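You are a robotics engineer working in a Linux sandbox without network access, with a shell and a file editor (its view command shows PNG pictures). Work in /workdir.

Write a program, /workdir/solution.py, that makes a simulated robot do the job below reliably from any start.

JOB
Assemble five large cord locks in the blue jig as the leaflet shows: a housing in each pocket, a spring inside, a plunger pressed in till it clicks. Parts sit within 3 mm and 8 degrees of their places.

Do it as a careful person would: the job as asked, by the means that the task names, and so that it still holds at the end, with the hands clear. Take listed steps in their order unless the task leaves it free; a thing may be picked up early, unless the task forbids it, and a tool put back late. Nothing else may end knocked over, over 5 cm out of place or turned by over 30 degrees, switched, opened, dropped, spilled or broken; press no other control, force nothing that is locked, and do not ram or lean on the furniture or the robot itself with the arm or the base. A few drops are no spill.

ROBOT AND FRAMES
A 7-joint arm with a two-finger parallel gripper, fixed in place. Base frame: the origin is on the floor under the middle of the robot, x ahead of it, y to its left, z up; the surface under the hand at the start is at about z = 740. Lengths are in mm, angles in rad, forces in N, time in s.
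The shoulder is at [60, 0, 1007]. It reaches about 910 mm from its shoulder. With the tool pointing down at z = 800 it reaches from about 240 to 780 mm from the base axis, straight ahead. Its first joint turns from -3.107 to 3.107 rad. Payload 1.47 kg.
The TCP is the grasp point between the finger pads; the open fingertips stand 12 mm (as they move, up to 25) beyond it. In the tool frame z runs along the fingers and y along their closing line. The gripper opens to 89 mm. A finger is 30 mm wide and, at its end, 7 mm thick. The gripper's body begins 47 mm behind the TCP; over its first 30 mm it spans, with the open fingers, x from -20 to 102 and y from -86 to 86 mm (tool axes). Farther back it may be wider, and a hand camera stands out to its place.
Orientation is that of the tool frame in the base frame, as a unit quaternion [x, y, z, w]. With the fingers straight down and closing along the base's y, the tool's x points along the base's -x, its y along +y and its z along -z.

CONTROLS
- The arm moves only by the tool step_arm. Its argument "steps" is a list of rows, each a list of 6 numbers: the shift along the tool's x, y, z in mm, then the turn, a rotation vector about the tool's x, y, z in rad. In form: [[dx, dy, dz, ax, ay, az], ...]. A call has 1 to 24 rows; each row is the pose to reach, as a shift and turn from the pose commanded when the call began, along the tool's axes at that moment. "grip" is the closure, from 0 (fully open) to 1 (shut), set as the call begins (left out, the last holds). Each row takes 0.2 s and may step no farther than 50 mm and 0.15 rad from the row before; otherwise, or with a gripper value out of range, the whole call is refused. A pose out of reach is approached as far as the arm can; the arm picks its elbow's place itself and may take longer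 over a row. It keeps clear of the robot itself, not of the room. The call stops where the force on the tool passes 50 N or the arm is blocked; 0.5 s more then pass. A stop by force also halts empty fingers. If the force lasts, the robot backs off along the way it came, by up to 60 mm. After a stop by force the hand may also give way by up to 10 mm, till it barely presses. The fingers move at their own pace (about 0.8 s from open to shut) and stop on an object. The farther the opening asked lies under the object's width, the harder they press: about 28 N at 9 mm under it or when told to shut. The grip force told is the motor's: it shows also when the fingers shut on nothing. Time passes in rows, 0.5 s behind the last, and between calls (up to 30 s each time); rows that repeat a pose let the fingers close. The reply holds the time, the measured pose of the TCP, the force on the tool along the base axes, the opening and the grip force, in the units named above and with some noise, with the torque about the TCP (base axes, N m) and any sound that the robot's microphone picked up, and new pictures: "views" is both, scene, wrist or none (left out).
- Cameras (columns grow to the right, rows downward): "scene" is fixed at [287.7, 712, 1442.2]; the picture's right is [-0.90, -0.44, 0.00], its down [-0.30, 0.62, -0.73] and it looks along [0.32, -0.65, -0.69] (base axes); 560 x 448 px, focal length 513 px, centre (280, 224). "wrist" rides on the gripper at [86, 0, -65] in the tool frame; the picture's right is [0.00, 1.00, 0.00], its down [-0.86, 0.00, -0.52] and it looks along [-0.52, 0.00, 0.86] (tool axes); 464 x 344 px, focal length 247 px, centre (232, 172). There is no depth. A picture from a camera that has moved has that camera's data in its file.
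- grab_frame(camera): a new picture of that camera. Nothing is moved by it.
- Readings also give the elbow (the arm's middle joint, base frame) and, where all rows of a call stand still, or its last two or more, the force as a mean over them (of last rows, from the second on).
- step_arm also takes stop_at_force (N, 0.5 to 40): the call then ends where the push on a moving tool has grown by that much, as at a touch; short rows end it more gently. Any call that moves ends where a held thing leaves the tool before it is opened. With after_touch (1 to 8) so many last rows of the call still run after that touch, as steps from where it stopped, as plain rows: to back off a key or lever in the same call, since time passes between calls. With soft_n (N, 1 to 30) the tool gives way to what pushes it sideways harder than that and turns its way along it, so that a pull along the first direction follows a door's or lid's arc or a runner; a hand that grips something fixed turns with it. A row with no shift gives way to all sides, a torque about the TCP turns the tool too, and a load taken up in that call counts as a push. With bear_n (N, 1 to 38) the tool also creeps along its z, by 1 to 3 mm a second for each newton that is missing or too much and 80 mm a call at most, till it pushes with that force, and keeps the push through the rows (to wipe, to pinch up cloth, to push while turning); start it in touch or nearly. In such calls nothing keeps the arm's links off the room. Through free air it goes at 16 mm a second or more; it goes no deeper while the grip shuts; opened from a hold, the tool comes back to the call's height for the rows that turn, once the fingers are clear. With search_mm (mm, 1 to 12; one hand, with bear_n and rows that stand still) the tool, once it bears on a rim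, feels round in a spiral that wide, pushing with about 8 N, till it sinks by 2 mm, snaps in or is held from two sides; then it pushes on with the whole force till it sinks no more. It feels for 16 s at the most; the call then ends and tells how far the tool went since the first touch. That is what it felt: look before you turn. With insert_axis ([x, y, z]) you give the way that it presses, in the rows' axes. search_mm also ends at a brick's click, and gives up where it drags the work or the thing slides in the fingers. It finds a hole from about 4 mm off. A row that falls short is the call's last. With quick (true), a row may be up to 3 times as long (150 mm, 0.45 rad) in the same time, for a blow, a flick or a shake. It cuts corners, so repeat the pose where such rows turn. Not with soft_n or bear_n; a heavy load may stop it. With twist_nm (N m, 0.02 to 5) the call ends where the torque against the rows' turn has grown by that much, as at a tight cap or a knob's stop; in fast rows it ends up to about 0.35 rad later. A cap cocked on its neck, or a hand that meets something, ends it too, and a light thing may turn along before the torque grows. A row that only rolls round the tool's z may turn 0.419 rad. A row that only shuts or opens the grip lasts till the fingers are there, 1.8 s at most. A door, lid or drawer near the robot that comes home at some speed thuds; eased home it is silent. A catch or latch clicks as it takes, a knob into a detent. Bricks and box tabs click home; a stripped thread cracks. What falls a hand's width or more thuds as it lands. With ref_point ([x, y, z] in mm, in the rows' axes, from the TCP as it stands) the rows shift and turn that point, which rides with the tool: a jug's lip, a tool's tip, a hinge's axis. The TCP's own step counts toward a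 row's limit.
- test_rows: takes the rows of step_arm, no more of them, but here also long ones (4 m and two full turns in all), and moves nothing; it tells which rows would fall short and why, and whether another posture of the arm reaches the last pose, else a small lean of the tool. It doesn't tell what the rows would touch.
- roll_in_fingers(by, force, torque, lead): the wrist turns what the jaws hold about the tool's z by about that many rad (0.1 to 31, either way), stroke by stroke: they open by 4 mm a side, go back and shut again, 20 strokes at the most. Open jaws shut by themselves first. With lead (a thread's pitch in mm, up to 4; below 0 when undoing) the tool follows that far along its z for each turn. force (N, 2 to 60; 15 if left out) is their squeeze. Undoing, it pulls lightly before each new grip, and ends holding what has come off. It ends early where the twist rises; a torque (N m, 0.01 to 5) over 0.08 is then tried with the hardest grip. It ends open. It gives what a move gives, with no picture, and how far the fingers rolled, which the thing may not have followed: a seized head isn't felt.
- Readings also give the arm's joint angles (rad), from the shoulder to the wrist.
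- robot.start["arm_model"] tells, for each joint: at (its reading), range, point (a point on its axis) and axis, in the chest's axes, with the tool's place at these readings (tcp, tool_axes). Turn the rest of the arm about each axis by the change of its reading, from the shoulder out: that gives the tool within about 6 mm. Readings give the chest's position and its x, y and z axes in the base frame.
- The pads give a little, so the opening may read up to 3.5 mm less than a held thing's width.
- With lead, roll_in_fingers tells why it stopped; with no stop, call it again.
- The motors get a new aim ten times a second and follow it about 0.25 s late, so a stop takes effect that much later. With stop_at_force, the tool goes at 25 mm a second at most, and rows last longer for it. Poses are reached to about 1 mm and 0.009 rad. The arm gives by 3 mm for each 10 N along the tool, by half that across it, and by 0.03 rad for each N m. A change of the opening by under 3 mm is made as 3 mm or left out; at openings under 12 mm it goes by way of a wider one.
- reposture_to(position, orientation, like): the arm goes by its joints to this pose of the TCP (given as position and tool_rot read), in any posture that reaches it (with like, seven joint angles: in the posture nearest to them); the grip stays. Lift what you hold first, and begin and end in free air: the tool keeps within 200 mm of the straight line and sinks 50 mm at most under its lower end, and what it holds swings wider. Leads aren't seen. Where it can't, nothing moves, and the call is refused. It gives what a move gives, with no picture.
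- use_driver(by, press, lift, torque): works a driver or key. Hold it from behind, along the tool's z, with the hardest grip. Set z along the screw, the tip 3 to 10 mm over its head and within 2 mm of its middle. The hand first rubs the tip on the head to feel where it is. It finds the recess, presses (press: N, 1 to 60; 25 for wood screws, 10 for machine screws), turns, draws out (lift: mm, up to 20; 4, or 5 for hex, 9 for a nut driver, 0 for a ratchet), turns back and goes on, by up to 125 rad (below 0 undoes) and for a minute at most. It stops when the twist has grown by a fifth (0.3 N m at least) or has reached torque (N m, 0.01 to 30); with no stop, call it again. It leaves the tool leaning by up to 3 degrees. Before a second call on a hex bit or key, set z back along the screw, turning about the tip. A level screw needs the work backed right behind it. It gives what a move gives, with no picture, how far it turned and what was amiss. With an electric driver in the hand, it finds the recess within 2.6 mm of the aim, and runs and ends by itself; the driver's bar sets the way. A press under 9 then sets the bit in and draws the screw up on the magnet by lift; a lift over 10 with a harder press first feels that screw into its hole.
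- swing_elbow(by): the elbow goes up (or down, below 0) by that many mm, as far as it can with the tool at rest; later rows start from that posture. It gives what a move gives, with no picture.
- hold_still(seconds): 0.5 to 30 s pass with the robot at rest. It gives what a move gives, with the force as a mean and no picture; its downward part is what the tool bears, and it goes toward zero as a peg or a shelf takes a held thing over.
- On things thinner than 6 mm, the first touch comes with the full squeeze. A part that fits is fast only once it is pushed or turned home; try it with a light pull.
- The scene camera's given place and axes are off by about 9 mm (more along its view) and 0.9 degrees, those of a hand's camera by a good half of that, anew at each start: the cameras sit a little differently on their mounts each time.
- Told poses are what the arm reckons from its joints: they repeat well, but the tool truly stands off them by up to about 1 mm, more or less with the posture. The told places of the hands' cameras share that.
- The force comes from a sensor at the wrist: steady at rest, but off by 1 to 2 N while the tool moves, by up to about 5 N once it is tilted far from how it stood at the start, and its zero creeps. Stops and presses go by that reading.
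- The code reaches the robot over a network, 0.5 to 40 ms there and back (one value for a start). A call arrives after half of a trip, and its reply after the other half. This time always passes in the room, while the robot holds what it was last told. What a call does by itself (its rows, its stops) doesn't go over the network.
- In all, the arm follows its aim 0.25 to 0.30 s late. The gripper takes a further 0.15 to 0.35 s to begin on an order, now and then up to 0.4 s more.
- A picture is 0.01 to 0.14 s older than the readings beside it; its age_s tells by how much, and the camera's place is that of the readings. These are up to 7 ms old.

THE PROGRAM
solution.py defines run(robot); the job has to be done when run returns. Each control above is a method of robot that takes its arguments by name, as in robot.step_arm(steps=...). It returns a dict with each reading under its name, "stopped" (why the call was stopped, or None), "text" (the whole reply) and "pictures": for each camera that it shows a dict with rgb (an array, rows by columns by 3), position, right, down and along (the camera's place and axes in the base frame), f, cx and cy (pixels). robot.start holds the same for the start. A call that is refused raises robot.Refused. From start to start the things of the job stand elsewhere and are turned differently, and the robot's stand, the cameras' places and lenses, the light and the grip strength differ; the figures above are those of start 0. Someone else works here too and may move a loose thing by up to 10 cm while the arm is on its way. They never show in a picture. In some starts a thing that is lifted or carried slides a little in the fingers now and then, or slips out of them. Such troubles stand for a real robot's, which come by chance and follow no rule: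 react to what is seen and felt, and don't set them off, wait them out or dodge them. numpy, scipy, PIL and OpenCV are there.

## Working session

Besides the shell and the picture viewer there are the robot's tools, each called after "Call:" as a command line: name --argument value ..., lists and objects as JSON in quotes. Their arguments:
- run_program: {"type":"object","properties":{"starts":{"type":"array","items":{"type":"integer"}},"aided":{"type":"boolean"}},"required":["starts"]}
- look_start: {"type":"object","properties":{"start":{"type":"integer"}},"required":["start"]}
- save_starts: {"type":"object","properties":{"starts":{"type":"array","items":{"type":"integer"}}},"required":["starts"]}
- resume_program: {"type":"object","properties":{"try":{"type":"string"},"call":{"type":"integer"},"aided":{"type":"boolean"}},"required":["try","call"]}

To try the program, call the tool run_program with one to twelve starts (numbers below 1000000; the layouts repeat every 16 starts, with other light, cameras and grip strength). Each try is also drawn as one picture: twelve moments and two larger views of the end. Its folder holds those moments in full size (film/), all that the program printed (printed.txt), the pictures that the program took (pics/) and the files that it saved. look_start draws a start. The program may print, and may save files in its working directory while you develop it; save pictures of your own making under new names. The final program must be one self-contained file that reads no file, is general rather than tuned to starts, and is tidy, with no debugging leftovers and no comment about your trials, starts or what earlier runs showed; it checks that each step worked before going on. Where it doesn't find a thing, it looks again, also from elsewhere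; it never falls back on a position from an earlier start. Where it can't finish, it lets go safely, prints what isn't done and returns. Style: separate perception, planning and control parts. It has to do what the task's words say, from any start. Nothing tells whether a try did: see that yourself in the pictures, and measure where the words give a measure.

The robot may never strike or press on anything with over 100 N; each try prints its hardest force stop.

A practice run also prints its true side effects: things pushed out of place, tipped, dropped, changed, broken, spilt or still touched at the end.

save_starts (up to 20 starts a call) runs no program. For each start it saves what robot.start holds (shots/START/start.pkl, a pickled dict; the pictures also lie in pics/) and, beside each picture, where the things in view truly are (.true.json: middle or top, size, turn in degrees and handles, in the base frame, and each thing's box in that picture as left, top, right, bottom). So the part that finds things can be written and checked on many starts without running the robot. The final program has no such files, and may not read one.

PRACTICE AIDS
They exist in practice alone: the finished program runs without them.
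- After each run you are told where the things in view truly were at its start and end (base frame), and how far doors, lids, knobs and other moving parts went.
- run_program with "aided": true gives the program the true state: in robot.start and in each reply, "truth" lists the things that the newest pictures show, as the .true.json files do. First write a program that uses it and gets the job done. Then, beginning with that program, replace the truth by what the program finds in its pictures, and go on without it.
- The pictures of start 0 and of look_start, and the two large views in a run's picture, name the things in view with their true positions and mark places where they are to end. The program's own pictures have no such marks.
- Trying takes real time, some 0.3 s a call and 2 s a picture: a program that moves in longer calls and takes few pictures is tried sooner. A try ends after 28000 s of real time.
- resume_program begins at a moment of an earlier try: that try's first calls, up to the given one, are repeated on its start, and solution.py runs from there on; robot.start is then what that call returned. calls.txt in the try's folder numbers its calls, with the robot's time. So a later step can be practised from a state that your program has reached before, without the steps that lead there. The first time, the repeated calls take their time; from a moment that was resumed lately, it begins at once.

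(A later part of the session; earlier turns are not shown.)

```bash
cd /workdir && grep -v "   push\|   truth\|confirm\|  seat\|grip \|lower (0 0)\|press touch" runs/018_start4/log.txt | cut -c1-220 | head -70; diff v/src_016/15_shapes.py src/15_shapes.py; diff v/src_016/32_grasps.py src/32_grasps.py | head -120
```

```text
    28 jig [639.92,230.32,740.78] 0.96 [84.06,0.8,-66.77]
    63 stock ((p 1.06) (p 1.05) (p 1.05) (p 1.01) (h 1.01) (h 0.98) (h 0.95) (h 0.94) (p 0.91) (h 0.77) (s 0.73) (s 0.61) (s 0.61) (s 0.56) (s 0.51))
    95 housing 0 [574.81,372.29,758.7] 0.70 SEAT sq17.9 gap5.0 t0 y-54 -> t0 y61 tip[-0.0,0.0,-1.0] drop0.0 cost0.04
   129 housing 1 [456.52,230.57,758.65] 0.85 SEAT sq17.9 gap5.0 t-0 y-64 -> t-0 y65 tip[0.0,0.0,-1.0] drop0.0 cost0.06
   167 housing 2 [676.05,142.37,758.61] 0.52 SEAT sq17.9 gap5.0 t0 y-51 -> t-0 y68 tip[-0.0,0.0,5.0] drop0.0 cost0.16
   194 CHAOS from [32.0,-27.0,55.0] (([-46.0,0.0,23.0] 0) ([8.0,-80.0,8.0] 90))
   194 Pocket 3, housing: test drop; looking again.
   202 near ((plunger [588.16,164.49,745.06] 0.97) (housing [559.76,222.18,749.64] 0.79) (spring [561.74,191.14,745.16] 0.75) (spring [539.77,243.18,749.78] 0.57) (spring [537.93,272.38,749.77] 0.52))
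   214 housing 2 [559.76,222.23,749.63] 0.72 STAGE sq28.2 gap5.0 t-35 y89 -> t55 y-93 tip[0.0,-1.0,-4.0] drop0.0 cost1.81
   258 housing 2 [441.01,239.43,758.78] 0.71 SEAT sq17.9 gap5.0 t0 y2 -> t0 y68 tip[-0.0,-0.0,-1.0] drop0.0 cost0.04
   289 housing 3 [500.91,138.35,758.66] 0.93 SEAT sq17.9 gap5.0 t-0 y48 -> t0 y72 tip[0.0,-0.0,-1.0] drop0.0 cost0.06
   323 housing 4 [731.67,127.42,758.62] 0.83 SEAT sq17.9 gap5.0 t-0 y-11 -> t0 y77 tip[0.0,-0.0,-1.0] drop0.0 cost0.05
   361 spring 0 [561.11,191.52,745.16] 0.54 STAGE sq8.8 gap5.0 t-0 y-43 -> t-0 y0 tip[0.0,-3.0,-0.0] drop0.0 cost3.24
   394 spring 0 [438.8,239.42,745.18] 0.75 STAGE sq8.8 gap5.0 t-0 y2 -> t0 y0 tip[0.0,-3.0,-0.0] drop0.0 cost3.23
   426 spring 0 [439.67,240.21,745.18] 0.80 STAGE sq8.8 gap5.0 t-0 y-0 -> t-0 y0 tip[0.0,-3.0,-0.0] drop0.0 cost3.23
   458 spring 0 [440.17,241.11,745.18] 0.79 STAGE sq8.8 gap5.0 t-0 y1 -> t0 y-0 tip[0.0,-3.0,-0.0] drop0.0 cost3.23
   489 spring 0 [438.83,240.49,745.19] 0.75 STAGE sq8.8 gap5.0 t0 y-0 -> t-0 y0 tip[0.0,-3.0,-0.0] drop0.0 cost3.23
   521 spring 0 [439.81,240.08,745.19] 0.78 STAGE sq8.8 gap5.0 t0 y0 -> t-0 y0 tip[0.0,-3.0,-0.0] drop0.0 cost3.23
   552 spring 0 [440.12,239.68,745.19] 0.73 STAGE sq8.8 gap5.0 t-0 y-1 -> t-0 y0 tip[0.0,-3.0,-0.0] drop0.0 cost3.23
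   587 spring 0 [439.72,239.82,745.19] 0.73 STAGE sq8.8 gap5.0 t-0 y-0 -> t-0 y0 tip[0.0,-3.0,-0.0] drop0.0 cost3.23
   618 spring 0 [439.15,240.37,745.18] 0.75 STAGE sq8.8 gap5.0 t-0 y0 -> t-0 y0 tip[0.0,-3.0,-0.0] drop0.0 cost3.23
   645 spring 0 [440.75,239.64,745.19] 0.69 STAGE sq8.8 gap5.0 t0 y3 -> t-0 y0 tip[0.0,-3.0,-0.0] drop0.0 cost3.23
   674 spring 0 [439.39,240.28,745.18] 0.75 STAGE sq8.8 gap5.0 t-0 y-1 -> t-0 y0 tip[0.0,-3.0,-0.0] drop0.0 cost3.23
   706 spring 0 [439.19,239.89,745.18] 0.80 STAGE sq8.8 gap5.0 t-0 y1 -> t-0 y0 tip[0.0,-3.0,-0.0] drop0.0 cost3.23
   735 spring 0 [439.22,240.01,745.18] 0.73 STAGE sq8.8 gap5.0 t-0 y-0 -> t-0 y0 tip[0.0,-3.0,-0.0] drop0.0 cost3.23
   765 spring 0 [439.68,240.01,745.19] 0.70 STAGE sq8.8 gap5.0 t0 y-2 -> t-0 y0 tip[0.0,-3.0,-0.0] drop0.0 cost3.23
   796 spring 0 [441.01,240.4,745.19] 0.70 STAGE sq8.8 gap5.0 t-0 y-1 -> t-0 y0 tip[0.0,-3.0,-0.0] drop0.0 cost3.23
   832 spring 0 [439.25,239.67,745.19] 0.79 STAGE sq8.8 gap5.0 t-0 y0 -> t-0 y0 tip[0.0,-3.0,-0.0] drop0.0 cost3.23
   864 spring 1 [439.82,240.76,745.18] 0.80 STAGE sq8.8 gap5.0 t-0 y1 -> t-0 y0 tip[0.0,-3.0,-0.0] drop0.0 cost3.23
   893 spring 1 [439.82,240.34,745.18] 0.80 STAGE sq8.8 gap5.0 t-0 y1 -> t-0 y0 tip[0.0,-3.0,-0.0] drop0.0 cost3.23
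   923 spring 1 [439.7,240.31,745.19] 0.71 STAGE sq8.8 gap5.0 t-0 y-1 -> t-0 y0 tip[0.0,-3.0,-0.0] drop0.0 cost3.23
   954 spring 1 [439.9,239.63,745.19] 0.69 STAGE sq8.8 gap5.0 t-0 y-0 -> t-0 y0 tip[0.0,-3.0,-0.0] drop0.0 cost3.23
   986 spring 1 [439.97,240.38,745.19] 0.73 STAGE sq8.8 gap5.0 t0 y2 -> t-0 y0 tip[0.0,-3.0,-0.0] drop0.0 cost3.23
  1020 spring 1 [439.84,239.78,745.18] 0.71 STAGE sq8.8 gap5.0 t-0 y0 -> t-0 y0 tip[0.0,-3.0,-0.0] drop0.0 cost3.23
  1050 spring 1 [439.74,240.29,745.18] 0.80 STAGE sq8.8 gap5.0 t0 y0 -> t0 y-0 tip[0.0,-3.0,-0.0] drop0.0 cost3.23
  1080 spring 1 [439.67,240.28,745.19] 0.73 STAGE sq8.8 gap5.0 t-0 y1 -> t-0 y0 tip[0.0,-3.0,-0.0] drop0.0 cost3.23
  1113 spring 1 [439.72,240.33,745.18] 0.74 STAGE sq8.8 gap5.0 t-0 y0 -> t-0 y0 tip[0.0,-3.0,-0.0] drop0.0 cost3.23
  1141 spring 1 [438.62,240.29,745.19] 0.76 STAGE sq8.8 gap5.0 t-0 y1 -> t-0 y0 tip[0.0,-3.0,-0.0] drop0.0 cost3.23
  1174 spring 1 [439.19,240.42,745.18] 0.79 STAGE sq8.8 gap5.0 t-0 y-2 -> t-0 y0 tip[0.0,-3.0,-0.0] drop0.0 cost3.23
  1201 spring 1 [440.31,240.63,745.19] 0.68 STAGE sq8.8 gap5.0 t0 y-2 -> t-0 y0 tip[0.0,-3.0,-0.0] drop0.0 cost3.23
  1234 spring 1 [440.42,241.17,745.19] 0.71 STAGE sq8.8 gap5.0 t-0 y2 -> t-0 y0 tip[0.0,-3.0,-0.0] drop0.0 cost3.23
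  1267 spring 1 [439.9,240.14,745.19] 0.76 STAGE sq8.8 gap5.0 t-0 y0 -> t-0 y0 tip[0.0,-3.0,-0.0] drop0.0 cost3.23
  1301 spring 1 [439.16,240.14,745.19] 0.71 STAGE sq8.8 gap5.0 t-0 y-1 -> t-0 y0 tip[0.0,-3.0,-0.0] drop0.0 cost3.23
  1333 spring 1 [438.46,239.63,745.19] 0.70 STAGE sq8.8 gap5.0 t-0 y-2 -> t-0 y0 tip[0.0,-3.0,-0.0] drop0.0 cost3.23
  1366 spring 2 [438.59,239.42,745.19] 0.78 STAGE sq8.8 gap5.0 t-0 y0 -> t-0 y0 tip[0.0,-3.0,-0.0] drop0.0 cost3.23
  1398 spring 2 [439.96,240.19,745.18] 0.70 STAGE sq8.8 gap5.0 t-0 y-1 -> t-0 y0 tip[0.0,-3.0,-0.0] drop0.0 cost3.23
  1415 pick touch -0.52
  1434 spring 2 [439.48,240.92,745.18] 0.79 STAGE sq8.8 gap5.0 t0 y-1 -> t-0 y0 tip[0.0,-3.0,-0.0] drop0.0 cost3.23
  1469 spring 2 [439.47,240.05,745.18] 0.75 STAGE sq8.8 gap5.0 t-0 y-0 -> t-0 y0 tip[0.0,-3.0,-0.0] drop0.0 cost3.23
  1500 spring 2 [439.01,240.08,745.19] 0.81 STAGE sq8.8 gap5.0 t-0 y0 -> t-0 y0 tip[0.0,-3.0,-0.0] drop0.0 cost3.23
  1528 spring 2 [438.79,240.3,745.19] 0.77 STAGE sq8.8 gap5.0 t0 y1 -> t-0 y0 tip[0.0,-3.0,-0.0] drop0.0 cost3.23
  1563 spring 2 [439.68,239.46,745.18] 0.73 STAGE sq8.8 gap5.0 t-0 y1 -> t0 y-0 tip[0.0,-3.0,-0.0] drop0.0 cost3.23
  1598 spring 2 [439.5,240.52,745.18] 0.77 STAGE sq8.8 gap5.0 t-0 y2 -> t-0 y0 tip[0.0,-3.0,-0.0] drop0.0 cost3.23
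  1631 spring 2 [439.24,240.56,745.18] 0.79 STAGE sq8.8 gap5.0 t-0 y2 -> t0 y-0 tip[0.0,-3.0,-0.0] drop0.0 cost3.23
  1646 pick touch -0.60
  1662 spring 2 [440.79,240.46,745.19] 0.79 STAGE sq8.8 gap5.0 t0 y1 -> t-0 y0 tip[0.0,-3.0,-0.0] drop0.0 cost3.23
  1676 pick touch -0.41
  1690 spring 2 [439.92,240.61,745.19] 0.77 STAGE sq8.8 gap5.0 t-0 y1 -> t-0 y0 tip[0.0,-3.0,-0.0] drop0.0 cost3.23
  1724 spring 2 [439.7,239.95,745.18] 0.78 STAGE sq8.8 gap5.0 t-0 y1 -> t0 y0 tip[0.0,-3.0,-0.0] drop0.0 cost3.23
  1753 spring 2 [439.69,240.43,745.19] 0.77 STAGE sq8.8 gap5.0 t0 y1 -> t-0 y0 tip[0.0,-3.0,-0.0] drop0.0 cost3.23
  1787 spring 2 [439.62,239.81,745.19] 0.69 STAGE sq8.8 gap5.0 t0 y-1 -> t-0 y0 tip[0.0,-3.0,-0.0] drop0.0 cost3.23
  1820 spring 2 [439.65,240.49,745.18] 0.81 STAGE sq8.8 gap5.0 t-0 y0 -> t-0 y0 tip[0.0,-3.0,-0.0] drop0.0 cost3.23
  1854 spring 2 [439.78,240.15,745.19] 0.79 STAGE sq8.8 gap5.0 t0 y2 -> t-0 y0 tip[0.0,-3.0,-0.0] drop0.0 cost3.23
  1885 spring 3 [439.38,240.24,745.18] 0.79 STAGE sq8.8 gap5.0 t-0 y0 -> t-0 y0 tip[0.0,-3.0,-0.0] drop0.0 cost3.23
  1919 spring 3 [439.0,239.67,745.18] 0.79 STAGE sq8.8 gap5.0 t-0 y1 -> t0 y-0 tip[0.0,-3.0,-0.0] drop0.0 cost3.23
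  1947 spring 3 [439.49,240.51,745.18] 0.71 STAGE sq8.8 gap5.0 t-0 y1 -> t-0 y0 tip[0.0,-3.0,-0.0] drop0.0 cost3.23
  1977 spring 3 [439.72,240.13,745.19] 0.75 STAGE sq8.8 gap5.0 t-0 y-0 -> t-0 y0 tip[0.0,-3.0,-0.0] drop0.0 cost3.23
  2005 spring 3 [439.11,239.93,745.19] 0.81 STAGE sq8.8 gap5.0 t0 y1 -> t-0 y0 tip[0.0,-3.0,-0.0] drop0.0 cost3.23
  2036 spring 3 [439.97,240.44,745.18] 0.79 STAGE sq8.8 gap5.0 t-0 y0 -> t-0 y0 tip[0.0,-3.0,-0.0] drop0.0 cost3.23
  2072 spring 3 [439.39,240.39,745.18] 0.79 STAGE sq8.8 gap5.0 t-0 y1 -> t0 y0 tip[0.0,-3.0,-0.0] drop0.0 cost3.23
99c99
<     grips=[face_grip(0, 8.8, (-1, 1), (-9, 9))],
---
>     grips=[Grip(np.eye(3)[0], 8.8, [box((0,), (y,), range(-9, 10)) for y in (-1.6, 1.6)])],
6c6
< FINGER_GAPS = ((5.0, 2, 0.0), (2.5, 1, 0.4), (1.3, 0, 1.2))    # gap beside the part, margin to the ground, cost
---
> FINGER_GAPS = ((5.0, 2, 0.0), (2.5, 1, 0.4), (2.0, 0, 0.9), (1.3, 0, 1.3))    # gap to the part, margin, cost
109c109
<             rows.append(np.c_[places[within], np.full(len(spans), openings[1]), spans, costs][spans > (1 if grip.square else 2.5)])
---
>             rows.append(np.c_[places[within], np.full(len(spans), openings[1]), spans, costs][spans > 2.5])
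189c189
<     """A spring goes in best with the fingers closing across the housing, where it has the least room."""
---
>     """A spring is best centred by the fingers along the housing's width, where the mouth doesn't guide it."""
191c191
<         return [Target(pose, kind.drop, True, cost) for pose, cost in zip(spins(seat, 4), (0.2, 0, 0.2, 0))]
---
>         return [Target(pose, kind.drop, True, cost) for pose, cost in zip(spins(seat, 4), (0, 0.2, 0, 0.2))]
237a238,259
> 
> 
> def plan_drag(planner, part):
>     """For a part that the fingers can't get around: the poses between which the
>     shut fingertips, bearing on its top, draw it into the open. None if there are none."""
>     relief, fingers = planner.relief, finger_points(0)
>     bottom, top = part.vertices[:, 2].min(), np.r_[part.pose.p[:2], part.vertices[:, 2].max()]
>     space = cv2.distanceTransform((relief.heights < 4.5).astype(np.uint8), cv2.DIST_L2, 5)
>     ways = [np.arange(0, 31, 2)[:, None] * rot_z(angle)[:, 0] for angle in np.arange(24) * math.pi / 12]
>     ways = [way for way in ways if relief.under(top + way[2:], 2).max() < bottom + 3]
>     merits = [min(sample(space, relief.into(top + way[-1:])[:, :2] - Relief.CORNER)[0], 30) for way in ways]
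>     options = []
>     for yaw, tilt in itertools.product(np.arange(24) * math.pi / 12, np.radians([0, 20, -20, 40, -40])):
>         R = hand_axes(yaw, tilt)
>         heights = fingers @ R[2]
>         start = Pose(top - R @ fingers[heights < heights.min() + 0.3].mean(axis=0), R)
>         options += [(lean_cost(R, planner.kinematics.outward(top)) - 0.1 * merit, start, way)
>                     for way, merit in zip(ways, merits) if merit > 6 and not planner.is_barred(start)]
>     for _, start, way in sorted(options, key=lambda option: option[0]):
>         if planner.room(start.p + way, start.R, (0,), 1).min() > 0.5 and planner.posture_cost(start) < 1:
>             return start, start.shifted(way[-1])
>     return None
```

```bash
cd /workdir && grep -h "spring.*STAGE\|spring.*SEAT" runs/016_start6/log.txt runs/014_start4/log.txt | cut -c1-200; grep -c drag runs/018_*/log.txt; grep -v "   push\|   truth\|confirm\|  seat\|grip \|lower (0 0)\|press touch" runs/018_start2/log.txt | cut -c1-250 | head -90
```

```text
   262 spring 0 [573.69,-103.94,749.64] 0.60 SEAT sq8.8 gap5.0 t0 y-4 -> t0 y72 tip[0.0,0.0,1.0] drop24.0 cost0.14
   295 spring 1 [402.87,76.17,749.63] 0.46 SEAT sq8.8 gap5.0 t0 y17 -> t0 y77 tip[-0.0,0.0,1.0] drop24.0 cost0.15
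   326 spring 2 [450.78,-60.62,749.64] 0.65 SEAT sq8.8 gap5.0 t0 y9 -> t0 y81 tip[-0.0,0.0,1.0] drop24.0 cost0.16
   360 spring 3 [720.13,282.82,749.65] 0.60 SEAT sq8.8 gap5.0 t10 y-38 -> t10 y87 tip[0.0,-0.0,2.0] drop24.5 cost0.24
   401 spring 4 [701.64,116.56,745.05] 0.22 STAGE sq8.8 gap5.0 t0 y-27 -> t-0 y0 tip[-0.0,-2.0,-12.0] drop0.0 cost3.33
   436 spring 4 [500.71,89.38,745.0] 0.32 STAGE sq8.8 gap5.0 t-0 y0 -> t0 y-0 tip[0.0,-1.0,-0.0] drop0.0 cost3.22
   469 spring 4 [500.2,88.29,745.0] 0.28 STAGE sq8.8 gap5.0 t-0 y1 -> t-0 y0 tip[0.0,-1.0,-0.0] drop0.0 cost3.22
   504 spring 4 [499.91,88.59,744.99] 0.28 STAGE sq8.8 gap5.0 t0 y1 -> t0 y-0 tip[0.0,-1.0,-0.0] drop0.0 cost3.22
   540 spring 4 [500.72,89.37,744.99] 0.30 STAGE sq8.8 gap5.0 t-0 y1 -> t0 y-0 tip[0.0,-1.0,-0.0] drop0.0 cost3.22
   571 spring 4 [500.34,88.05,745.0] 0.30 STAGE sq8.8 gap5.0 t0 y0 -> t0 y-0 tip[0.0,-1.0,-0.0] drop0.0 cost3.22
   609 spring 4 [501.56,88.92,745.04] 0.31 STAGE sq8.8 gap5.0 t0 y-1 -> t0 y-0 tip[0.0,-1.0,-0.0] drop0.0 cost3.22
   638 spring 4 [499.72,90.69,745.04] 0.32 STAGE sq8.8 gap5.0 t-0 y-19 -> t0 y-0 tip[0.0,-1.0,-0.0] drop0.0 cost3.22
   671 spring 4 [501.48,91.03,745.05] 0.23 STAGE sq8.8 gap5.0 t0 y-17 -> t0 y-0 tip[0.0,-1.0,-0.0] drop0.0 cost3.22
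   703 spring 4 [499.42,88.69,745.0] 0.27 STAGE sq8.8 gap5.0 t-0 y1 -> t-0 y0 tip[0.0,-1.0,-0.0] drop0.0 cost3.22
   319 spring 0 [592.75,200.33,749.77] 0.68 SEAT sq8.8 gap5.0 t0 y9 -> t0 y61 tip[-0.0,0.0,1.0] drop23.9 cost0.13
   353 spring 1 [537.64,272.99,749.78] 0.68 SEAT sq8.8 gap5.0 t0 y-15 -> t0 y65 tip[-0.0,0.0,2.0] drop23.0 cost0.15
   390 spring 2 [539.61,243.16,749.75] 0.61 SEAT sq8.8 gap5.0 t0 y-12 -> t0 y68 tip[0.0,0.0,1.0] drop23.9 cost0.14
   426 spring 3 [757.1,295.77,749.75] 0.67 SEAT sq8.8 gap5.0 t20 y-23 -> t20 y72 tip[-0.0,-12.0,6.0] drop24.1 cost0.43
   461 spring 4 [775.11,278.76,745.18] 0.37 STAGE sq8.8 gap2.5 t55 y-8 -> t-35 y0 tip[0.0,11.0,-0.0] drop1.1 cost3.05
   496 spring 4 [439.4,239.79,749.8] 0.62 SEAT sq8.8 gap5.0 t-0 y13 -> t0 y77 tip[0.0,0.0,1.0] drop24.0 cost0.15
runs/018_start0/log.txt:0
runs/018_start1/log.txt:0
runs/018_start10/log.txt:0
runs/018_start11/log.txt:0
runs/018_start13/log.txt:0
runs/018_start14/log.txt:0
runs/018_start15/log.txt:0
runs/018_start2/log.txt:0
runs/018_start4/log.txt:0
runs/018_start6/log.txt:0
runs/018_start7/log.txt:0
runs/018_start9/log.txt:16
    23 jig [589.87,179.34,740.93] 0.96 [85.73,-4.14,-66.9]
    55 stock ((p 1.07) (h 1.03) (h 1.01) (p 0.97) (p 0.97) (h 0.95) (p 0.94) (p 0.85) (h 0.82) (h 0.81) (s 0.73) (s 0.72) (s 0.69) (s 0.65) (s 0.65))
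    87 housing 0 [445.75,142.88,758.89] 0.81 SEAT sq17.9 gap5.0 t-0 y85 -> t0 y63 tip[0.0,-0.0,-1.0] drop0.0 cost0.10
   122 housing 1 [551.84,179.38,758.68] 0.78 SEAT sq17.9 gap5.0 t-0 y-52 -> t0 y67 tip[0.0,0.0,5.0] drop0.0 cost0.16
   159 housing 2 [625.82,142.34,758.72] 0.58 SEAT sq17.9 gap5.0 t0 y-30 -> t0 y70 tip[-8.0,-0.0,-2.0] drop0.6 cost0.13
   181 CHAOS from [-35.0,12.0,75.0] (([-47.0,0.0,23.0] 0) ([14.0,61.0,8.0] 90) ([-93.0,0.0,23.0] 0))
   181 Pocket 3, housing: test drop; looking again.
   190 near ((plunger [532.29,130.89,745.21] 0.99) (housing [650.37,164.79,749.76] 0.87) (plunger [632.29,231.28,745.1] 0.76) (spring [569.09,321.24,749.91] 0.64))
   202 housing 2 [650.91,164.55,749.64] 0.60 STAGE SKEW36.1 gap5.0 t0 y-12 -> t0 y0 tip[-6.0,5.0,0.0] drop0.0 cost3.26
   236 housing 2 [469.67,189.92,749.87] 0.78 STAGE sq28.2 gap5.0 t60 y-91 -> t-30 y-43 tip[-0.0,-7.0,-8.0] drop0.0 cost1.78
   269 housing 2 [468.64,189.84,758.93] 0.90 SEAT sq17.9 gap5.0 t0 y44 -> t0 y71 tip[0.0,0.0,-1.0] drop0.0 cost0.05
   305 housing 3 [636.78,3.05,758.82] 0.84 SEAT sq17.9 gap5.0 t0 y73 -> t0 y76 tip[0.0,0.0,-1.0] drop0.0 cost0.09
   339 housing 4 [701.47,371.77,758.82] 0.89 SEAT sq28.2 gap5.0 t10 y-24 -> t10 y-9 tip[-0.0,-0.0,3.0] drop3.0 cost0.48
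   375 spring 0 [637.55,-41.98,749.88] 0.49 SEAT sq8.8 gap5.0 t0 y-11 -> t0 y-27 tip[0.0,0.0,1.0] drop23.9 cost0.11
   409 spring 1 [568.76,322.8,749.9] 0.65 SEAT sq8.8 gap5.0 t-0 y73 -> t-6 y-23 tip[-0.0,-2.0,2.0] drop24.5 cost0.20
   429 CHAOS from [-62.0,3.0,66.0] (([-93.0,1.0,17.0] 0) ([-73.0,2.0,31.0] 0))
   429 Pocket 2, spring: test drop; looking again.
   436 near ((plunger [487.93,286.31,745.17] 1.02) (plunger [632.23,231.49,745.2] 0.76) (spring [591.06,250.5,771.94] 0.58))
   446 spring 1 [590.75,250.89,771.93] 0.49 STAGE sq8.8 gap2.5 t-30 y65 -> t-30 y45 tip[-0.0,-12.0,10.0] drop0.0 cost2.35
   455 Pocket 2, spring: it is gone from its place; looking again.
   466 near ((plunger [487.98,286.29,745.24] 1.03) (plunger [632.35,231.39,745.24] 0.76) (spring [591.22,250.66,771.93] 0.47))
   473 spring 1 [481.34,365.12,749.85] 0.61 SEAT sq8.8 gap5.0 t-0 y-11 -> t-0 y-23 tip[0.0,-0.0,1.0] drop23.9 cost0.11
   506 spring 2 [708.78,-5.08,749.87] 0.64 SEAT sq8.8 gap5.0 t-0 y-30 -> t0 y-19 tip[0.0,8.0,1.0] drop23.9 cost0.19
   541 spring 3 [757.13,8.42,749.92] 0.54 STAGE sq8.8 gap5.0 t35 y-31 -> t35 y0 tip[0.0,-12.0,3.0] drop0.0 cost1.13
   564 refused [0.51,0.26,-0.33,2.25,-0.07,0.21,0.6] [0.43,-0.05,0.0,2.78,0.0,-0.2,-0.0]
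   583 spring 3 [469.8,189.82,749.93] 0.58 SEAT sq8.8 gap5.0 t0 y5 -> t-0 y-14 tip[-0.0,-0.0,1.0] drop24.0 cost0.11
   600 CHAOS from [19.0,-6.0,78.0] (([-47.0,0.0,17.0] 0) ([-1.0,0.0,17.0] 0) ([23.0,-6.0,31.0] 0))
   600 Pocket 4, spring: test drop; looking again.
   607 near ((plunger [532.13,130.98,745.22] 0.98) (plunger [632.16,231.19,745.18] 0.79) (spring [591.01,250.47,771.93] 0.53) (spring [582.36,155.93,771.92] 0.51))
   614 spring 3 [582.43,156.15,771.93] 0.52 STAGE sq8.8 gap2.5 t-30 y73 -> t-30 y45 tip[0.0,-10.0,10.0] drop0.0 cost2.01
   653 spring 3 [592.03,250.46,771.93] 0.54 STAGE sq8.8 gap5.0 t-35 y65 -> t-35 y-0 tip[-0.0,-12.0,11.0] drop0.0 cost2.04
   661 Pocket 4, spring: it is gone from its place; looking again.
   670 near ((plunger [488.0,286.24,745.23] 1.04) (plunger [632.25,231.41,745.24] 0.73) (spring [591.35,250.48,771.94] 0.51))
   675 spring 3 [469.82,189.98,749.93] 0.51 SEAT sq8.8 gap5.0 t-0 y5 -> t-0 y-14 tip[-0.0,-0.0,1.0] drop24.0 cost0.11
   709 spring 4 [591.97,250.96,771.94] 0.49 STAGE sq8.8 gap2.5 t-30 y65 -> t-30 y45 tip[0.0,-12.0,10.0] drop0.0 cost2.35
   717 Pocket 5, spring: it is gone from its place; looking again.
   726 near ((plunger [487.93,286.31,745.2] 1.03) (plunger [632.35,231.49,745.2] 0.74) (spring [590.97,250.42,771.92] 0.51))
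   734 plunger 4 [632.57,231.38,745.2] 0.72 STAGE sq13.7 gap5.0 t0 y-40 -> t-0 y-0 tip[-0.0,-3.0,-2.0] drop0.0 cost0.47
   806 stock ((p [532.0,131.0,745.0] 1.06) (p [688.0,72.0,745.0] 1.03) (p [488.0,286.0,745.0] 1.01) (p [470.0,188.0,745.0] 0.96) (p [751.0,372.0,745.0] 0.87) (s [591.0,251.0,772.0] 0.52))
   822 spring 4 [591.49,250.79,771.93] 0.50 STAGE sq8.8 gap2.5 t-30 y65 -> t-30 y0 tip[-0.0,-12.0,10.0] drop0.0 cost2.33
   830 Pocket 5, spring: it is gone from its place; looking again.
   840 near ((plunger [487.84,286.03,745.15] 1.03) (spring [591.33,250.58,771.92] 0.44))
   884 stock ((p [488.0,286.0,745.0] 1.01) (p [470.0,189.0,745.0] 0.99) (p [532.0,131.0,745.0] 0.99) (p [688.0,72.0,745.0] 0.94) (p [751.0,372.0,745.0] 0.90) (s [592.0,250.0,772.0] 0.46))
   903 spring 4 [591.07,250.81,771.93] 0.45 STAGE sq8.8 gap2.5 t-30 y65 -> t-30 y0 tip[-0.0,-12.0,10.0] drop0.0 cost2.33
   911 Pocket 5, spring: it is gone from its place; looking again.
   921 near ((plunger [487.8,286.24,745.13] 1.03) (spring [590.91,250.56,771.92] 0.55))
   961 stock ((p [532.0,131.0,745.0] 1.03) (p [488.0,286.0,745.0] 1.03) (p [688.0,73.0,745.0] 1.02) (p [470.0,189.0,745.0] 1.00) (p [751.0,372.0,745.0] 0.98) (s [591.0,250.0,772.0] 0.56))
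   983 spring 4 [590.97,250.94,771.91] 0.53 STAGE sq8.8 gap2.5 t-30 y65 -> t-30 y0 tip[-0.0,-12.0,10.0] drop0.0 cost2.33
   992 Pocket 5, spring: it is gone from its place; looking again.
  1000 near ((plunger [487.8,286.25,745.25] 1.02) (spring [590.72,250.5,771.92] 0.54))
  1042 stock ((p [532.0,131.0,745.0] 1.04) (p [688.0,72.0,745.0] 1.04) (p [488.0,286.0,745.0] 1.00) (p [469.0,189.0,745.0] 0.99) (p [751.0,372.0,745.0] 0.86) (s [591.0,251.0,772.0] 0.59))
  1060 spring 4 [591.43,250.59,771.93] 0.43 STAGE sq8.8 gap2.5 t-30 y65 -> t-30 y0 tip[-0.0,-12.0,10.0] drop0.0 cost2.33
  1070 Pocket 5, spring: it is gone from its place; looking again.
  1078 near ((plunger [488.03,286.21,745.2] 1.04) (spring [590.95,250.52,771.92] 0.57))
  1084 spring 4 [591.83,250.59,771.93] 0.53 STAGE sq8.8 gap2.5 t-30 y65 -> t-30 y0 tip[0.0,-12.0,10.0] drop0.0 cost2.33
  1092 Pocket 5, spring: it is gone from its place; looking again.
  1101 near ((plunger [488.05,286.24,745.21] 1.03) (spring [591.11,250.45,771.94] 0.54))
  1107 spring 4 [591.59,250.79,771.95] 0.55 STAGE sq8.8 gap2.5 t-30 y65 -> t-30 y0 tip[0.0,-12.0,10.0] drop0.0 cost2.33
  1116 Pocket 5, spring: it is gone from its place; looking again.
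  1125 near ((plunger [487.68,286.35,745.22] 1.03) (spring [590.38,250.48,771.93] 0.61))
  1130 spring 4 [591.05,251.04,771.93] 0.50 STAGE sq8.8 gap2.5 t-30 y65 -> t-30 y-0 tip[-0.0,-12.0,10.0] drop0.0 cost2.33
  1138 Pocket 5, spring: it is gone from its place; looking again.
  1147 near ((plunger [488.0,286.38,745.18] 1.03) (spring [591.04,250.51,771.93] 0.57))
  1153 spring 4 [591.85,250.55,771.94] 0.48 STAGE sq8.8 gap2.5 t-30 y65 -> t-30 y0 tip[0.0,-12.0,10.0] drop0.0 cost2.33
  1161 Pocket 5, spring: it is gone from its place; looking again.
  1171 near ((plunger [488.14,286.25,745.19] 1.03) (spring [591.53,250.38,771.92] 0.55))
  1176 spring 4 [590.88,251.18,771.92] 0.48 STAGE sq8.8 gap2.5 t-30 y65 -> t-30 y0 tip[0.0,-12.0,10.0] drop0.0 cost2.33
  1185 Pocket 5, spring: it is gone from its place; looking again.
  1195 near ((plunger [488.06,286.33,745.26] 1.03) (spring [591.16,250.56,771.92] 0.61))
  1201 spring 4 [591.06,251.44,771.93] 0.50 STAGE sq8.8 gap2.5 t-35 y65 -> t-35 y0 tip[-0.0,-12.0,11.0] drop0.0 cost2.43
  1209 Pocket 5, spring: it is gone from its place; looking again.
  1218 near ((plunger [487.67,286.35,745.23] 1.04) (spring [591.05,250.78,771.93] 0.59))
  1221 plunger 0 [487.48,286.76,745.24] 0.91 SEAT sq13.7 gap5.0 t-35 y-34 -> t55 y-28 tip[0.0,6.0,3.0] drop2.1 cost1.18
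  1279 plunger 1 [469.55,188.8,745.05] 0.83 STAGE sq13.7 gap5.0 t0 y0 -> t-0 y90 tip[-0.0,-2.0,2.0] drop0.0 cost1.70
  1308 plunger 1 [470.16,189.45,745.28] 0.94 SEAT sq13.7 gap5.0 t-35 y-88 -> t55 y-24 tip[0.0,6.0,1.0] drop4.1 cost1.19
  1332 CHAOS from [-20.0,24.0,80.0] (([-93.0,1.0,37.0] 0))
  1332 Pocket 2, plunger: test drop; looking again.
  1339 near ((plunger [532.24,130.88,745.27] 0.97) (plunger [649.99,317.21,745.16] 0.88) (spring [591.04,250.24,771.93] 0.45))
  1346 plunger 1 [532.29,131.02,745.28] 0.94 SEAT sq13.7 gap5.0 t-30 y67 -> t60 y-24 tip[-0.0,6.0,1.0] drop4.2 cost1.16
  1402 plunger 2 [650.12,318.09,745.17] 0.80 SEAT sq13.7 gap5.0 t-30 y133 -> t60 y-20 tip[0.0,-6.0,1.0] drop4.2 cost1.43
  1469 plunger 3 [688.49,72.31,745.01] 0.78 STAGE sq13.7 gap5.0 t-0 y-15 -> t0 y45 tip[-0.0,-2.0,2.0] drop0.0 cost1.41
  1504 plunger 3 [469.36,179.06,745.29] 0.91 SEAT sq13.7 gap5.0 t-40 y44 -> t50 y-15 tip[-0.0,7.0,1.0] drop3.2 cost0.97
  1531 CHAOS from [46.0,33.0,91.0] (([45.0,34.0,14.0] 0) ([-1.0,0.0,37.0] 0))
  1531 Pocket 4, plunger: test drop; looking again.
  1540 near ((plunger [623.4,133.38,756.3] 0.69) (spring [590.74,249.9,771.93] 0.51))
  1549 plunger 3 [623.49,133.45,756.29] 0.54 SEAT sq13.7 gap5.0 t-0 y-13 -> t-0 y-14 tip[-0.0,-0.0,11.0] drop0.0 cost0.13
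  1603 Not done: pocket 5 has no spring, no plunger.
  1603 4 of 5 cord locks are assembled.
```

```bash
cd /workdir && grep -v "   push\|   truth\|confirm\|  seat\|grip \|lower (0 0)\|press touch" runs/018_start9/log.txt | cut -c1-250 | head -60; cat replay.py sub.py t_drag.py; cat devlib2.py
```

```text
    24 jig [579.44,-396.14,740.85] 0.96 [88.17,1.3,-66.01]
    58 stock ((p 1.06) (p 1.02) (h 1.00) (h 1.00) (p 1.00) (h 0.99) (h 0.97) (h 0.96) (p 0.91) (s 0.80) (s 0.70) (s 0.68) (s 0.66) (s 0.64) (p 0.37))
    90 housing 0 [574.88,-300.76,758.67] 0.84 SEAT sq17.9 gap5.0 t0 y-15 -> t0 y74 tip[-0.0,-0.0,-1.0] drop0.0 cost0.05
   117 lower (0 -1.60) at [0.35,-1.21,30.51]
   122 lower (0 1.60) at [0.06,2.04,30.71]
   130 lower (1.70 0) at [1.27,1.12,30.81]
   135 lower (-1.70 0) at [-1.77,0.91,30.61]
   144 lower (0 -3.20) at [-0.35,-3.19,30.81]
   148 lower (0 3.20) at [0.49,2.75,30.61]
   159 Pocket 1, housing: it doesn't go in; looking again.
   166 near ((plunger [504.34,-248.24,745.17] 1.05) (housing [501.46,-319.34,758.83] 1.04) (plunger [546.16,-218.54,745.16] 1.03) (housing [574.92,-301.58,758.8] 1.01) (housing [506.96,-392.69,758.84] 0.97) (plunger [645.44,-332.35,762.2] 0.71))
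   182 plunger 0 [645.36,-332.36,762.25] 0.51 STAGE sq8.7 gap5.0 t60 y-68 -> t-27 y-0 tip[1.0,-0.0,16.0] drop0.6 cost2.37
   211 housing 0 [501.58,-319.38,758.84] 0.91 SEAT sq17.9 gap5.0 t-0 y79 -> t0 y74 tip[0.0,0.0,-1.0] drop0.0 cost0.10
   247 housing 1 [507.17,-392.86,758.86] 0.77 SEAT sq17.9 gap5.0 t0 y-80 -> t-0 y78 tip[0.0,-0.0,-1.0] drop0.0 cost0.11
   289 housing 2 [502.48,-543.51,758.73] 0.79 SEAT sq17.9 gap5.0 t-0 y-56 -> t-0 y82 tip[0.0,-0.0,-1.0] drop0.1 cost0.08
   328 housing 3 [523.38,-673.65,758.77] 0.86 SEAT sq17.9 gap5.0 t40 y39 -> t40 y87 tip[-6.0,0.0,6.0] drop3.3 cost0.83
   346 stop stopped in row 2: the held thing left the tool; the commanded pose is now the measured one [0.44,-0.71,0.0,-0.0,0.0,-0.0]
   346 Pocket 4, housing: it slipped out of the fingers; looking again.
   354 near ((plunger [440.19,-612.5,745.2] 0.96) (housing [484.45,-688.92,749.69] 0.88) (plunger [562.64,-647.65,745.09] 0.88) (spring [543.61,-573.96,761.83] 0.68))
   366 housing 3 [484.41,-688.87,749.68] 0.82 NONE
   370 housing 3 [575.09,-301.52,758.8] 0.81 SEAT sq17.9 gap5.0 t-0 y-15 -> t0 y86 tip[-0.0,0.0,-1.0] drop0.0 cost0.07
   408 housing 4 [484.4,-689.03,749.66] 0.84 NONE
   408 drag housing [484.4,-689.03,749.66] None
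   451 stock ((p [546.0,-219.0,745.0] 1.07) (p [504.0,-248.0,745.0] 1.04) (p [440.0,-612.0,745.0] 0.98) (p [452.0,-289.0,756.0] 0.92) (h [485.0,-689.0,750.0] 0.89) (p [563.0,-648.0,745.0] 0.89) (s [543.0,-574.0,762.0] 0.76) (s [610.0,-432.0,750.0] 0.
   474 housing 4 [484.45,-688.99,749.6] 0.83 NONE
   478 housing 4 [362.55,-686.29,758.85] 0.31 NONE
   478 drag housing [484.45,-688.99,749.6] None
   478 drag housing [362.55,-686.29,758.85] None
   521 stock ((p [504.0,-248.0,745.0] 1.08) (p [546.0,-219.0,745.0] 1.02) (p [440.0,-613.0,745.0] 1.01) (p [451.0,-289.0,756.0] 0.97) (p [562.0,-648.0,745.0] 0.94) (h [484.0,-689.0,750.0] 0.83) (s [611.0,-431.0,750.0] 0.64) (s [543.0,-574.0,762.0] 0.
   548 housing 4 [484.61,-688.66,749.76] 0.84 NONE
   548 drag housing [484.61,-688.66,749.76] None
   592 stock ((p [504.0,-248.0,745.0] 1.10) (p [546.0,-219.0,745.0] 1.04) (p [440.0,-613.0,745.0] 1.01) (p [452.0,-289.0,756.0] 0.99) (h [485.0,-689.0,750.0] 0.86) (p [563.0,-648.0,745.0] 0.83) (s [544.0,-574.0,762.0] 0.76) (s [433.0,-533.0,750.0] 0.
   612 housing 4 [484.55,-689.24,749.75] 0.84 NONE
   612 drag housing [484.55,-689.24,749.75] None
   651 stock ((p [504.0,-248.0,745.0] 1.08) (p [546.0,-219.0,745.0] 1.05) (p [439.0,-613.0,745.0] 0.98) (p [452.0,-289.0,756.0] 0.96) (h [485.0,-689.0,750.0] 0.93) (p [563.0,-647.0,745.0] 0.91) (s [543.0,-574.0,762.0] 0.75) (s [432.0,-534.0,750.0] 0.
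   671 housing 4 [484.41,-688.98,749.74] 0.82 NONE
   674 Pocket 5, housing: it is gone from its place; looking again.
   685 near ((plunger [439.76,-612.74,745.14] 0.95) (housing [484.42,-689.3,749.66] 0.73))
   692 housing 4 [484.61,-688.92,749.64] 0.81 NONE
   692 drag housing [484.61,-688.92,749.64] None
   696 housing 4 [484.58,-688.92,749.62] 0.81 NONE
   696 drag housing [484.58,-688.92,749.62] None
   699 housing 4 [484.55,-688.94,749.61] 0.81 NONE
   699 drag housing [484.55,-688.94,749.61] None
   702 housing 4 [484.57,-688.92,749.59] 0.81 NONE
   702 drag housing [484.57,-688.92,749.59] None
   706 housing 4 [484.56,-688.93,749.57] 0.81 NONE
   706 drag housing [484.56,-688.93,749.57] None
   708 housing 4 [484.56,-688.94,749.56] 0.81 NONE
   708 drag housing [484.56,-688.94,749.56] None
   710 housing 4 [484.54,-688.96,749.54] 0.81 NONE
   710 drag housing [484.54,-688.96,749.54] None
   714 housing 4 [484.58,-688.92,749.52] 0.81 NONE
   714 drag housing [484.58,-688.92,749.52] None
   716 housing 4 [484.55,-688.92,749.5] 0.80 NONE
   716 drag housing [484.55,-688.92,749.5] None
   718 housing 4 [484.56,-688.91,749.49] 0.81 NONE
   718 drag housing [484.56,-688.91,749.49] None
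   721 housing 4 [484.57,-688.93,749.47] 0.81 NONE
   721 drag housing [484.57,-688.93,749.47] None
"""replay(run, until): feeds a run's recorded replies to the current code (lib + x_log); returns the Job at time `until`."""
import pickle,os,sys,numpy as np
class Stop(BaseException): pass
class Refused(Exception): pass
class Fake:
    Refused=Refused
    def __init__(s,tape,until): s.start=tape[0]; s.tape=tape; s.i=0; s.until=until; s.warned=False
    def __getattr__(s,n):
        def f(**k):
            s.i+=1
            if s.i>=len(s.tape): raise Stop
            m,kk,a=s.tape[s.i]
            if m!=n: print('DIVERGED at',s.i,m,n); raise Stop
            if n=='step_arm' and not s.warned and np.abs(np.array(k['steps'][-1])-kk['steps'][-1]).max()>3: print('drift at',s.i,a['time_s']); s.warned=True
            if isinstance(a,str): raise Refused(a)
            if a['time_s']>s.until: raise Stop
            return a
        return f
def replay(run,until,own=True,patch=None,quiet=False):
    tape=pickle.load(open(run+'/kept.pkl','rb'))[1]
    G={'__name__':'sol'}; src=open(run+'/solution.py' if own else '/workdir/solution.py').read(); exec(compile(src,'sol','exec'),G)
    G['log']=(lambda *a:None) if quiet else lambda *a:print(f"{G['JOB'][0].arm.reading['time_s']:6.0f}",*map(G['fmt'],a)); G['keep']=lambda *a:None
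    if patch: patch(G)
    try: G['_run'](Fake(tape,until))
    except Stop: G['TB']=sys.exc_info()[2]
    return G['JOB'][0],G
def sub(f,a,b):
    f=f if '/' in f or f.endswith('.py') else __import__('glob').glob(f'/workdir/src/{f}*.py')[0]
    s=open(f).read(); assert s.count(a)==1,(f,s.count(a),a); open(f,'w').write(s.replace(a,b))
def subdef(f,start,end,b):
    f=__import__('glob').glob(f'/workdir/src/{f}*.py')[0]
    s=open(f).read(); assert s.count(start)==1,(f,start); i=s.index(start); j=len(s) if end is None else s.index(end,i+1); open(f,'w').write(s[:i]+b+s[j:])
from replay import *
job,G=replay('runs/016_start10',820,quiet=True)
import pickle,lib,time
from devlib2 import *
b=job.bench; J=Pose(b.jig.p,b.jig.R)
conv=lambda p:Part({k.name:k for k in KINDS}[p.kind.name],Pose(p.pose.p,p.pose.R),p.score)
part=[p for p in b.loose if b.on_jig(p)][0]
rel=Relief(J,b.relief(without=part).heights); k=Kinematics(job.robot.start)
pickle.dump(((J.p,J.R),rel.heights,(part.pose.p,part.pose.R)),open('v/drag.pkl','wb'))
t=time.time(); w=plan_drag(GraspPlanner(k,rel),conv(part)); print(time.time()-t,w and (J.inverse()(w[0].p),J.inverse()(w[1].p),J.R.T@w[0].R))
from lib import *
import pickle,time,glob
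np.set_printoptions(suppress=True,linewidth=200,precision=2)
def old_reading(l):
    return dict(position=l['p'],tool_rot=Rotation.from_matrix(l['R']).as_quat(),opening=l['opening'],pictures={'wrist':l['pic']},truth=l.get('truth'),tag=l['tag'])
def load(n):
    f=sorted(glob.glob(f'/workdir/runs/01[0-2]_start{n}/data.pkl'))[-1]
    return pickle.load(open(f,'rb'))
def setup(n):
    D=load(n); s=D['start']; cam=Camera(s); k=Kinematics(s)
    V={t:[View(l,cam) for l in D['log'] if l['tag']==t] for t in ('jig','finger','survey','close')}
    for t in V:
        for v,l in zip(V[t],[l for l in D['log'] if l['tag']==t]): v.log=l
    jig,a=calibrate(V['jig'],spot_jig(View(s),k.shoulder),cam)
    return D,V,cam,k,jig
TKINDS={'large housing':HOUSING,'large spring':SPRING,'large plunger':PLUNGER}
def true_part(t,dz=0.6):
    k=TKINDS[t['name']]; y=math.radians(t['yaw']); tilt=t.get('tilt',0)
    if tilt>60: R=rot_z(y)@ON_FACE
    else: R=rot_z(y)
    return Part(k,Pose(np.array(t['centre'])+(0,0,dz),R))
def cached(n):
    import os
    D=load(n); s=D['start']; cam=Camera(s); k=Kinematics(s)
    V={t:[] for t in ('jig','finger','survey','close')}
    for l in D['log']:
        v=View(l,cam); v.log=l; V[l['tag']].append(v)
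    f=f'/workdir/v/cal{n}.pkl'
    if not os.path.exists(f):
        jig,a=calibrate(V['jig'],spot_jig(View(s),k.shoulder),cam); pickle.dump((jig.p,jig.R,cam.mount.p,cam.mount.R),open(f,'wb'))
    a=pickle.load(open(f,'rb')); cam.mount=Pose(*a[2:])
    for v in V['jig']: v.__dict__.pop('unmasked',None)
    return D,V,cam,k,Pose(*a[:2])
def others(D):
    o={}
    for l in [D['start']]+D['log']:
        for t in l.get('truth') or []:
            if not t['name'].startswith('large '): o[(t['name'],tuple(t['centre']))]=t
    return list(o.values())
def crop(im,uv,h=20,sc=4):
    im=cv2.copyMakeBorder(im,h,h,h,h,cv2.BORDER_CONSTANT); x,y=np.round(uv).astype(int)
    x=np.clip(x,0,im.shape[1]-2*h); y=np.clip(y,0,im.shape[0]-2*h)
    return cv2.resize(im[y:y+2*h,x:x+2*h],None,fx=sc,fy=sc,interpolation=cv2.INTER_CUBIC)
def u8(a,s=255): 
    a=np.clip(a*s,0,255).astype(np.uint8); return a[:,:,::-1].copy() if a.ndim==3 else cv2.cvtColor(a,cv2.COLOR_GRAY2BGR)
class Cam:
    def __init__(s,m): s.mount=Pose(*m)
def kview(r): return View(r,Cam(r['mount']))
def kept(run):
    K=pickle.load(open(run+'/kept.pkl','rb')); return K[0] if isinstance(K,tuple) else K
def tape(run): return pickle.load(open(run+'/kept.pkl','rb'))[1]
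def tape_views(run,t0=0,t1=1e9):
    K,T=pickle.load(open(run+'/kept.pkl','rb')); cam=Cam(K[0]['mount']); out=[]
    for m,k,a in T[1:]:
        if not isinstance(a,str) and 'wrist' in (a.get('pictures') or {}) and t0<=a['time_s']<=t1:
            v=View(a,cam); v.log=a; v.t=a['time_s']; out.append(v)
    return out,Pose(*K[0]['jig'])
def show_at(V,P,h=28,sc=4,maps=(),n=12):
    from mont import gam
    ims=[]
    for v in V:
        uv=v.project(np.array(P,float))
        if 5<uv[0]<v.size[0]-5 and 5<uv[1]<v.size[1]-5 and sample(v.unmasked,uv[None])[0]>0.5:
            im=crop(gam(v.rgb[:,:,::-1].copy(),0.7),uv,h,sc); cv2.putText(im,f'{v.t:.0f} {v.scale(np.array(P,float)):.1f}',(3,12),0,0.45,(0,255,255))
            ims.append((v.scale(np.array(P,float)),v.t,np.vstack([im]+[crop(u8(getattr(v,m)),uv,h,sc) for m in maps])))
    return [i[2] for i in sorted(sorted(ims,key=lambda i:-i[0])[:n],key=lambda i:i[1])]
```

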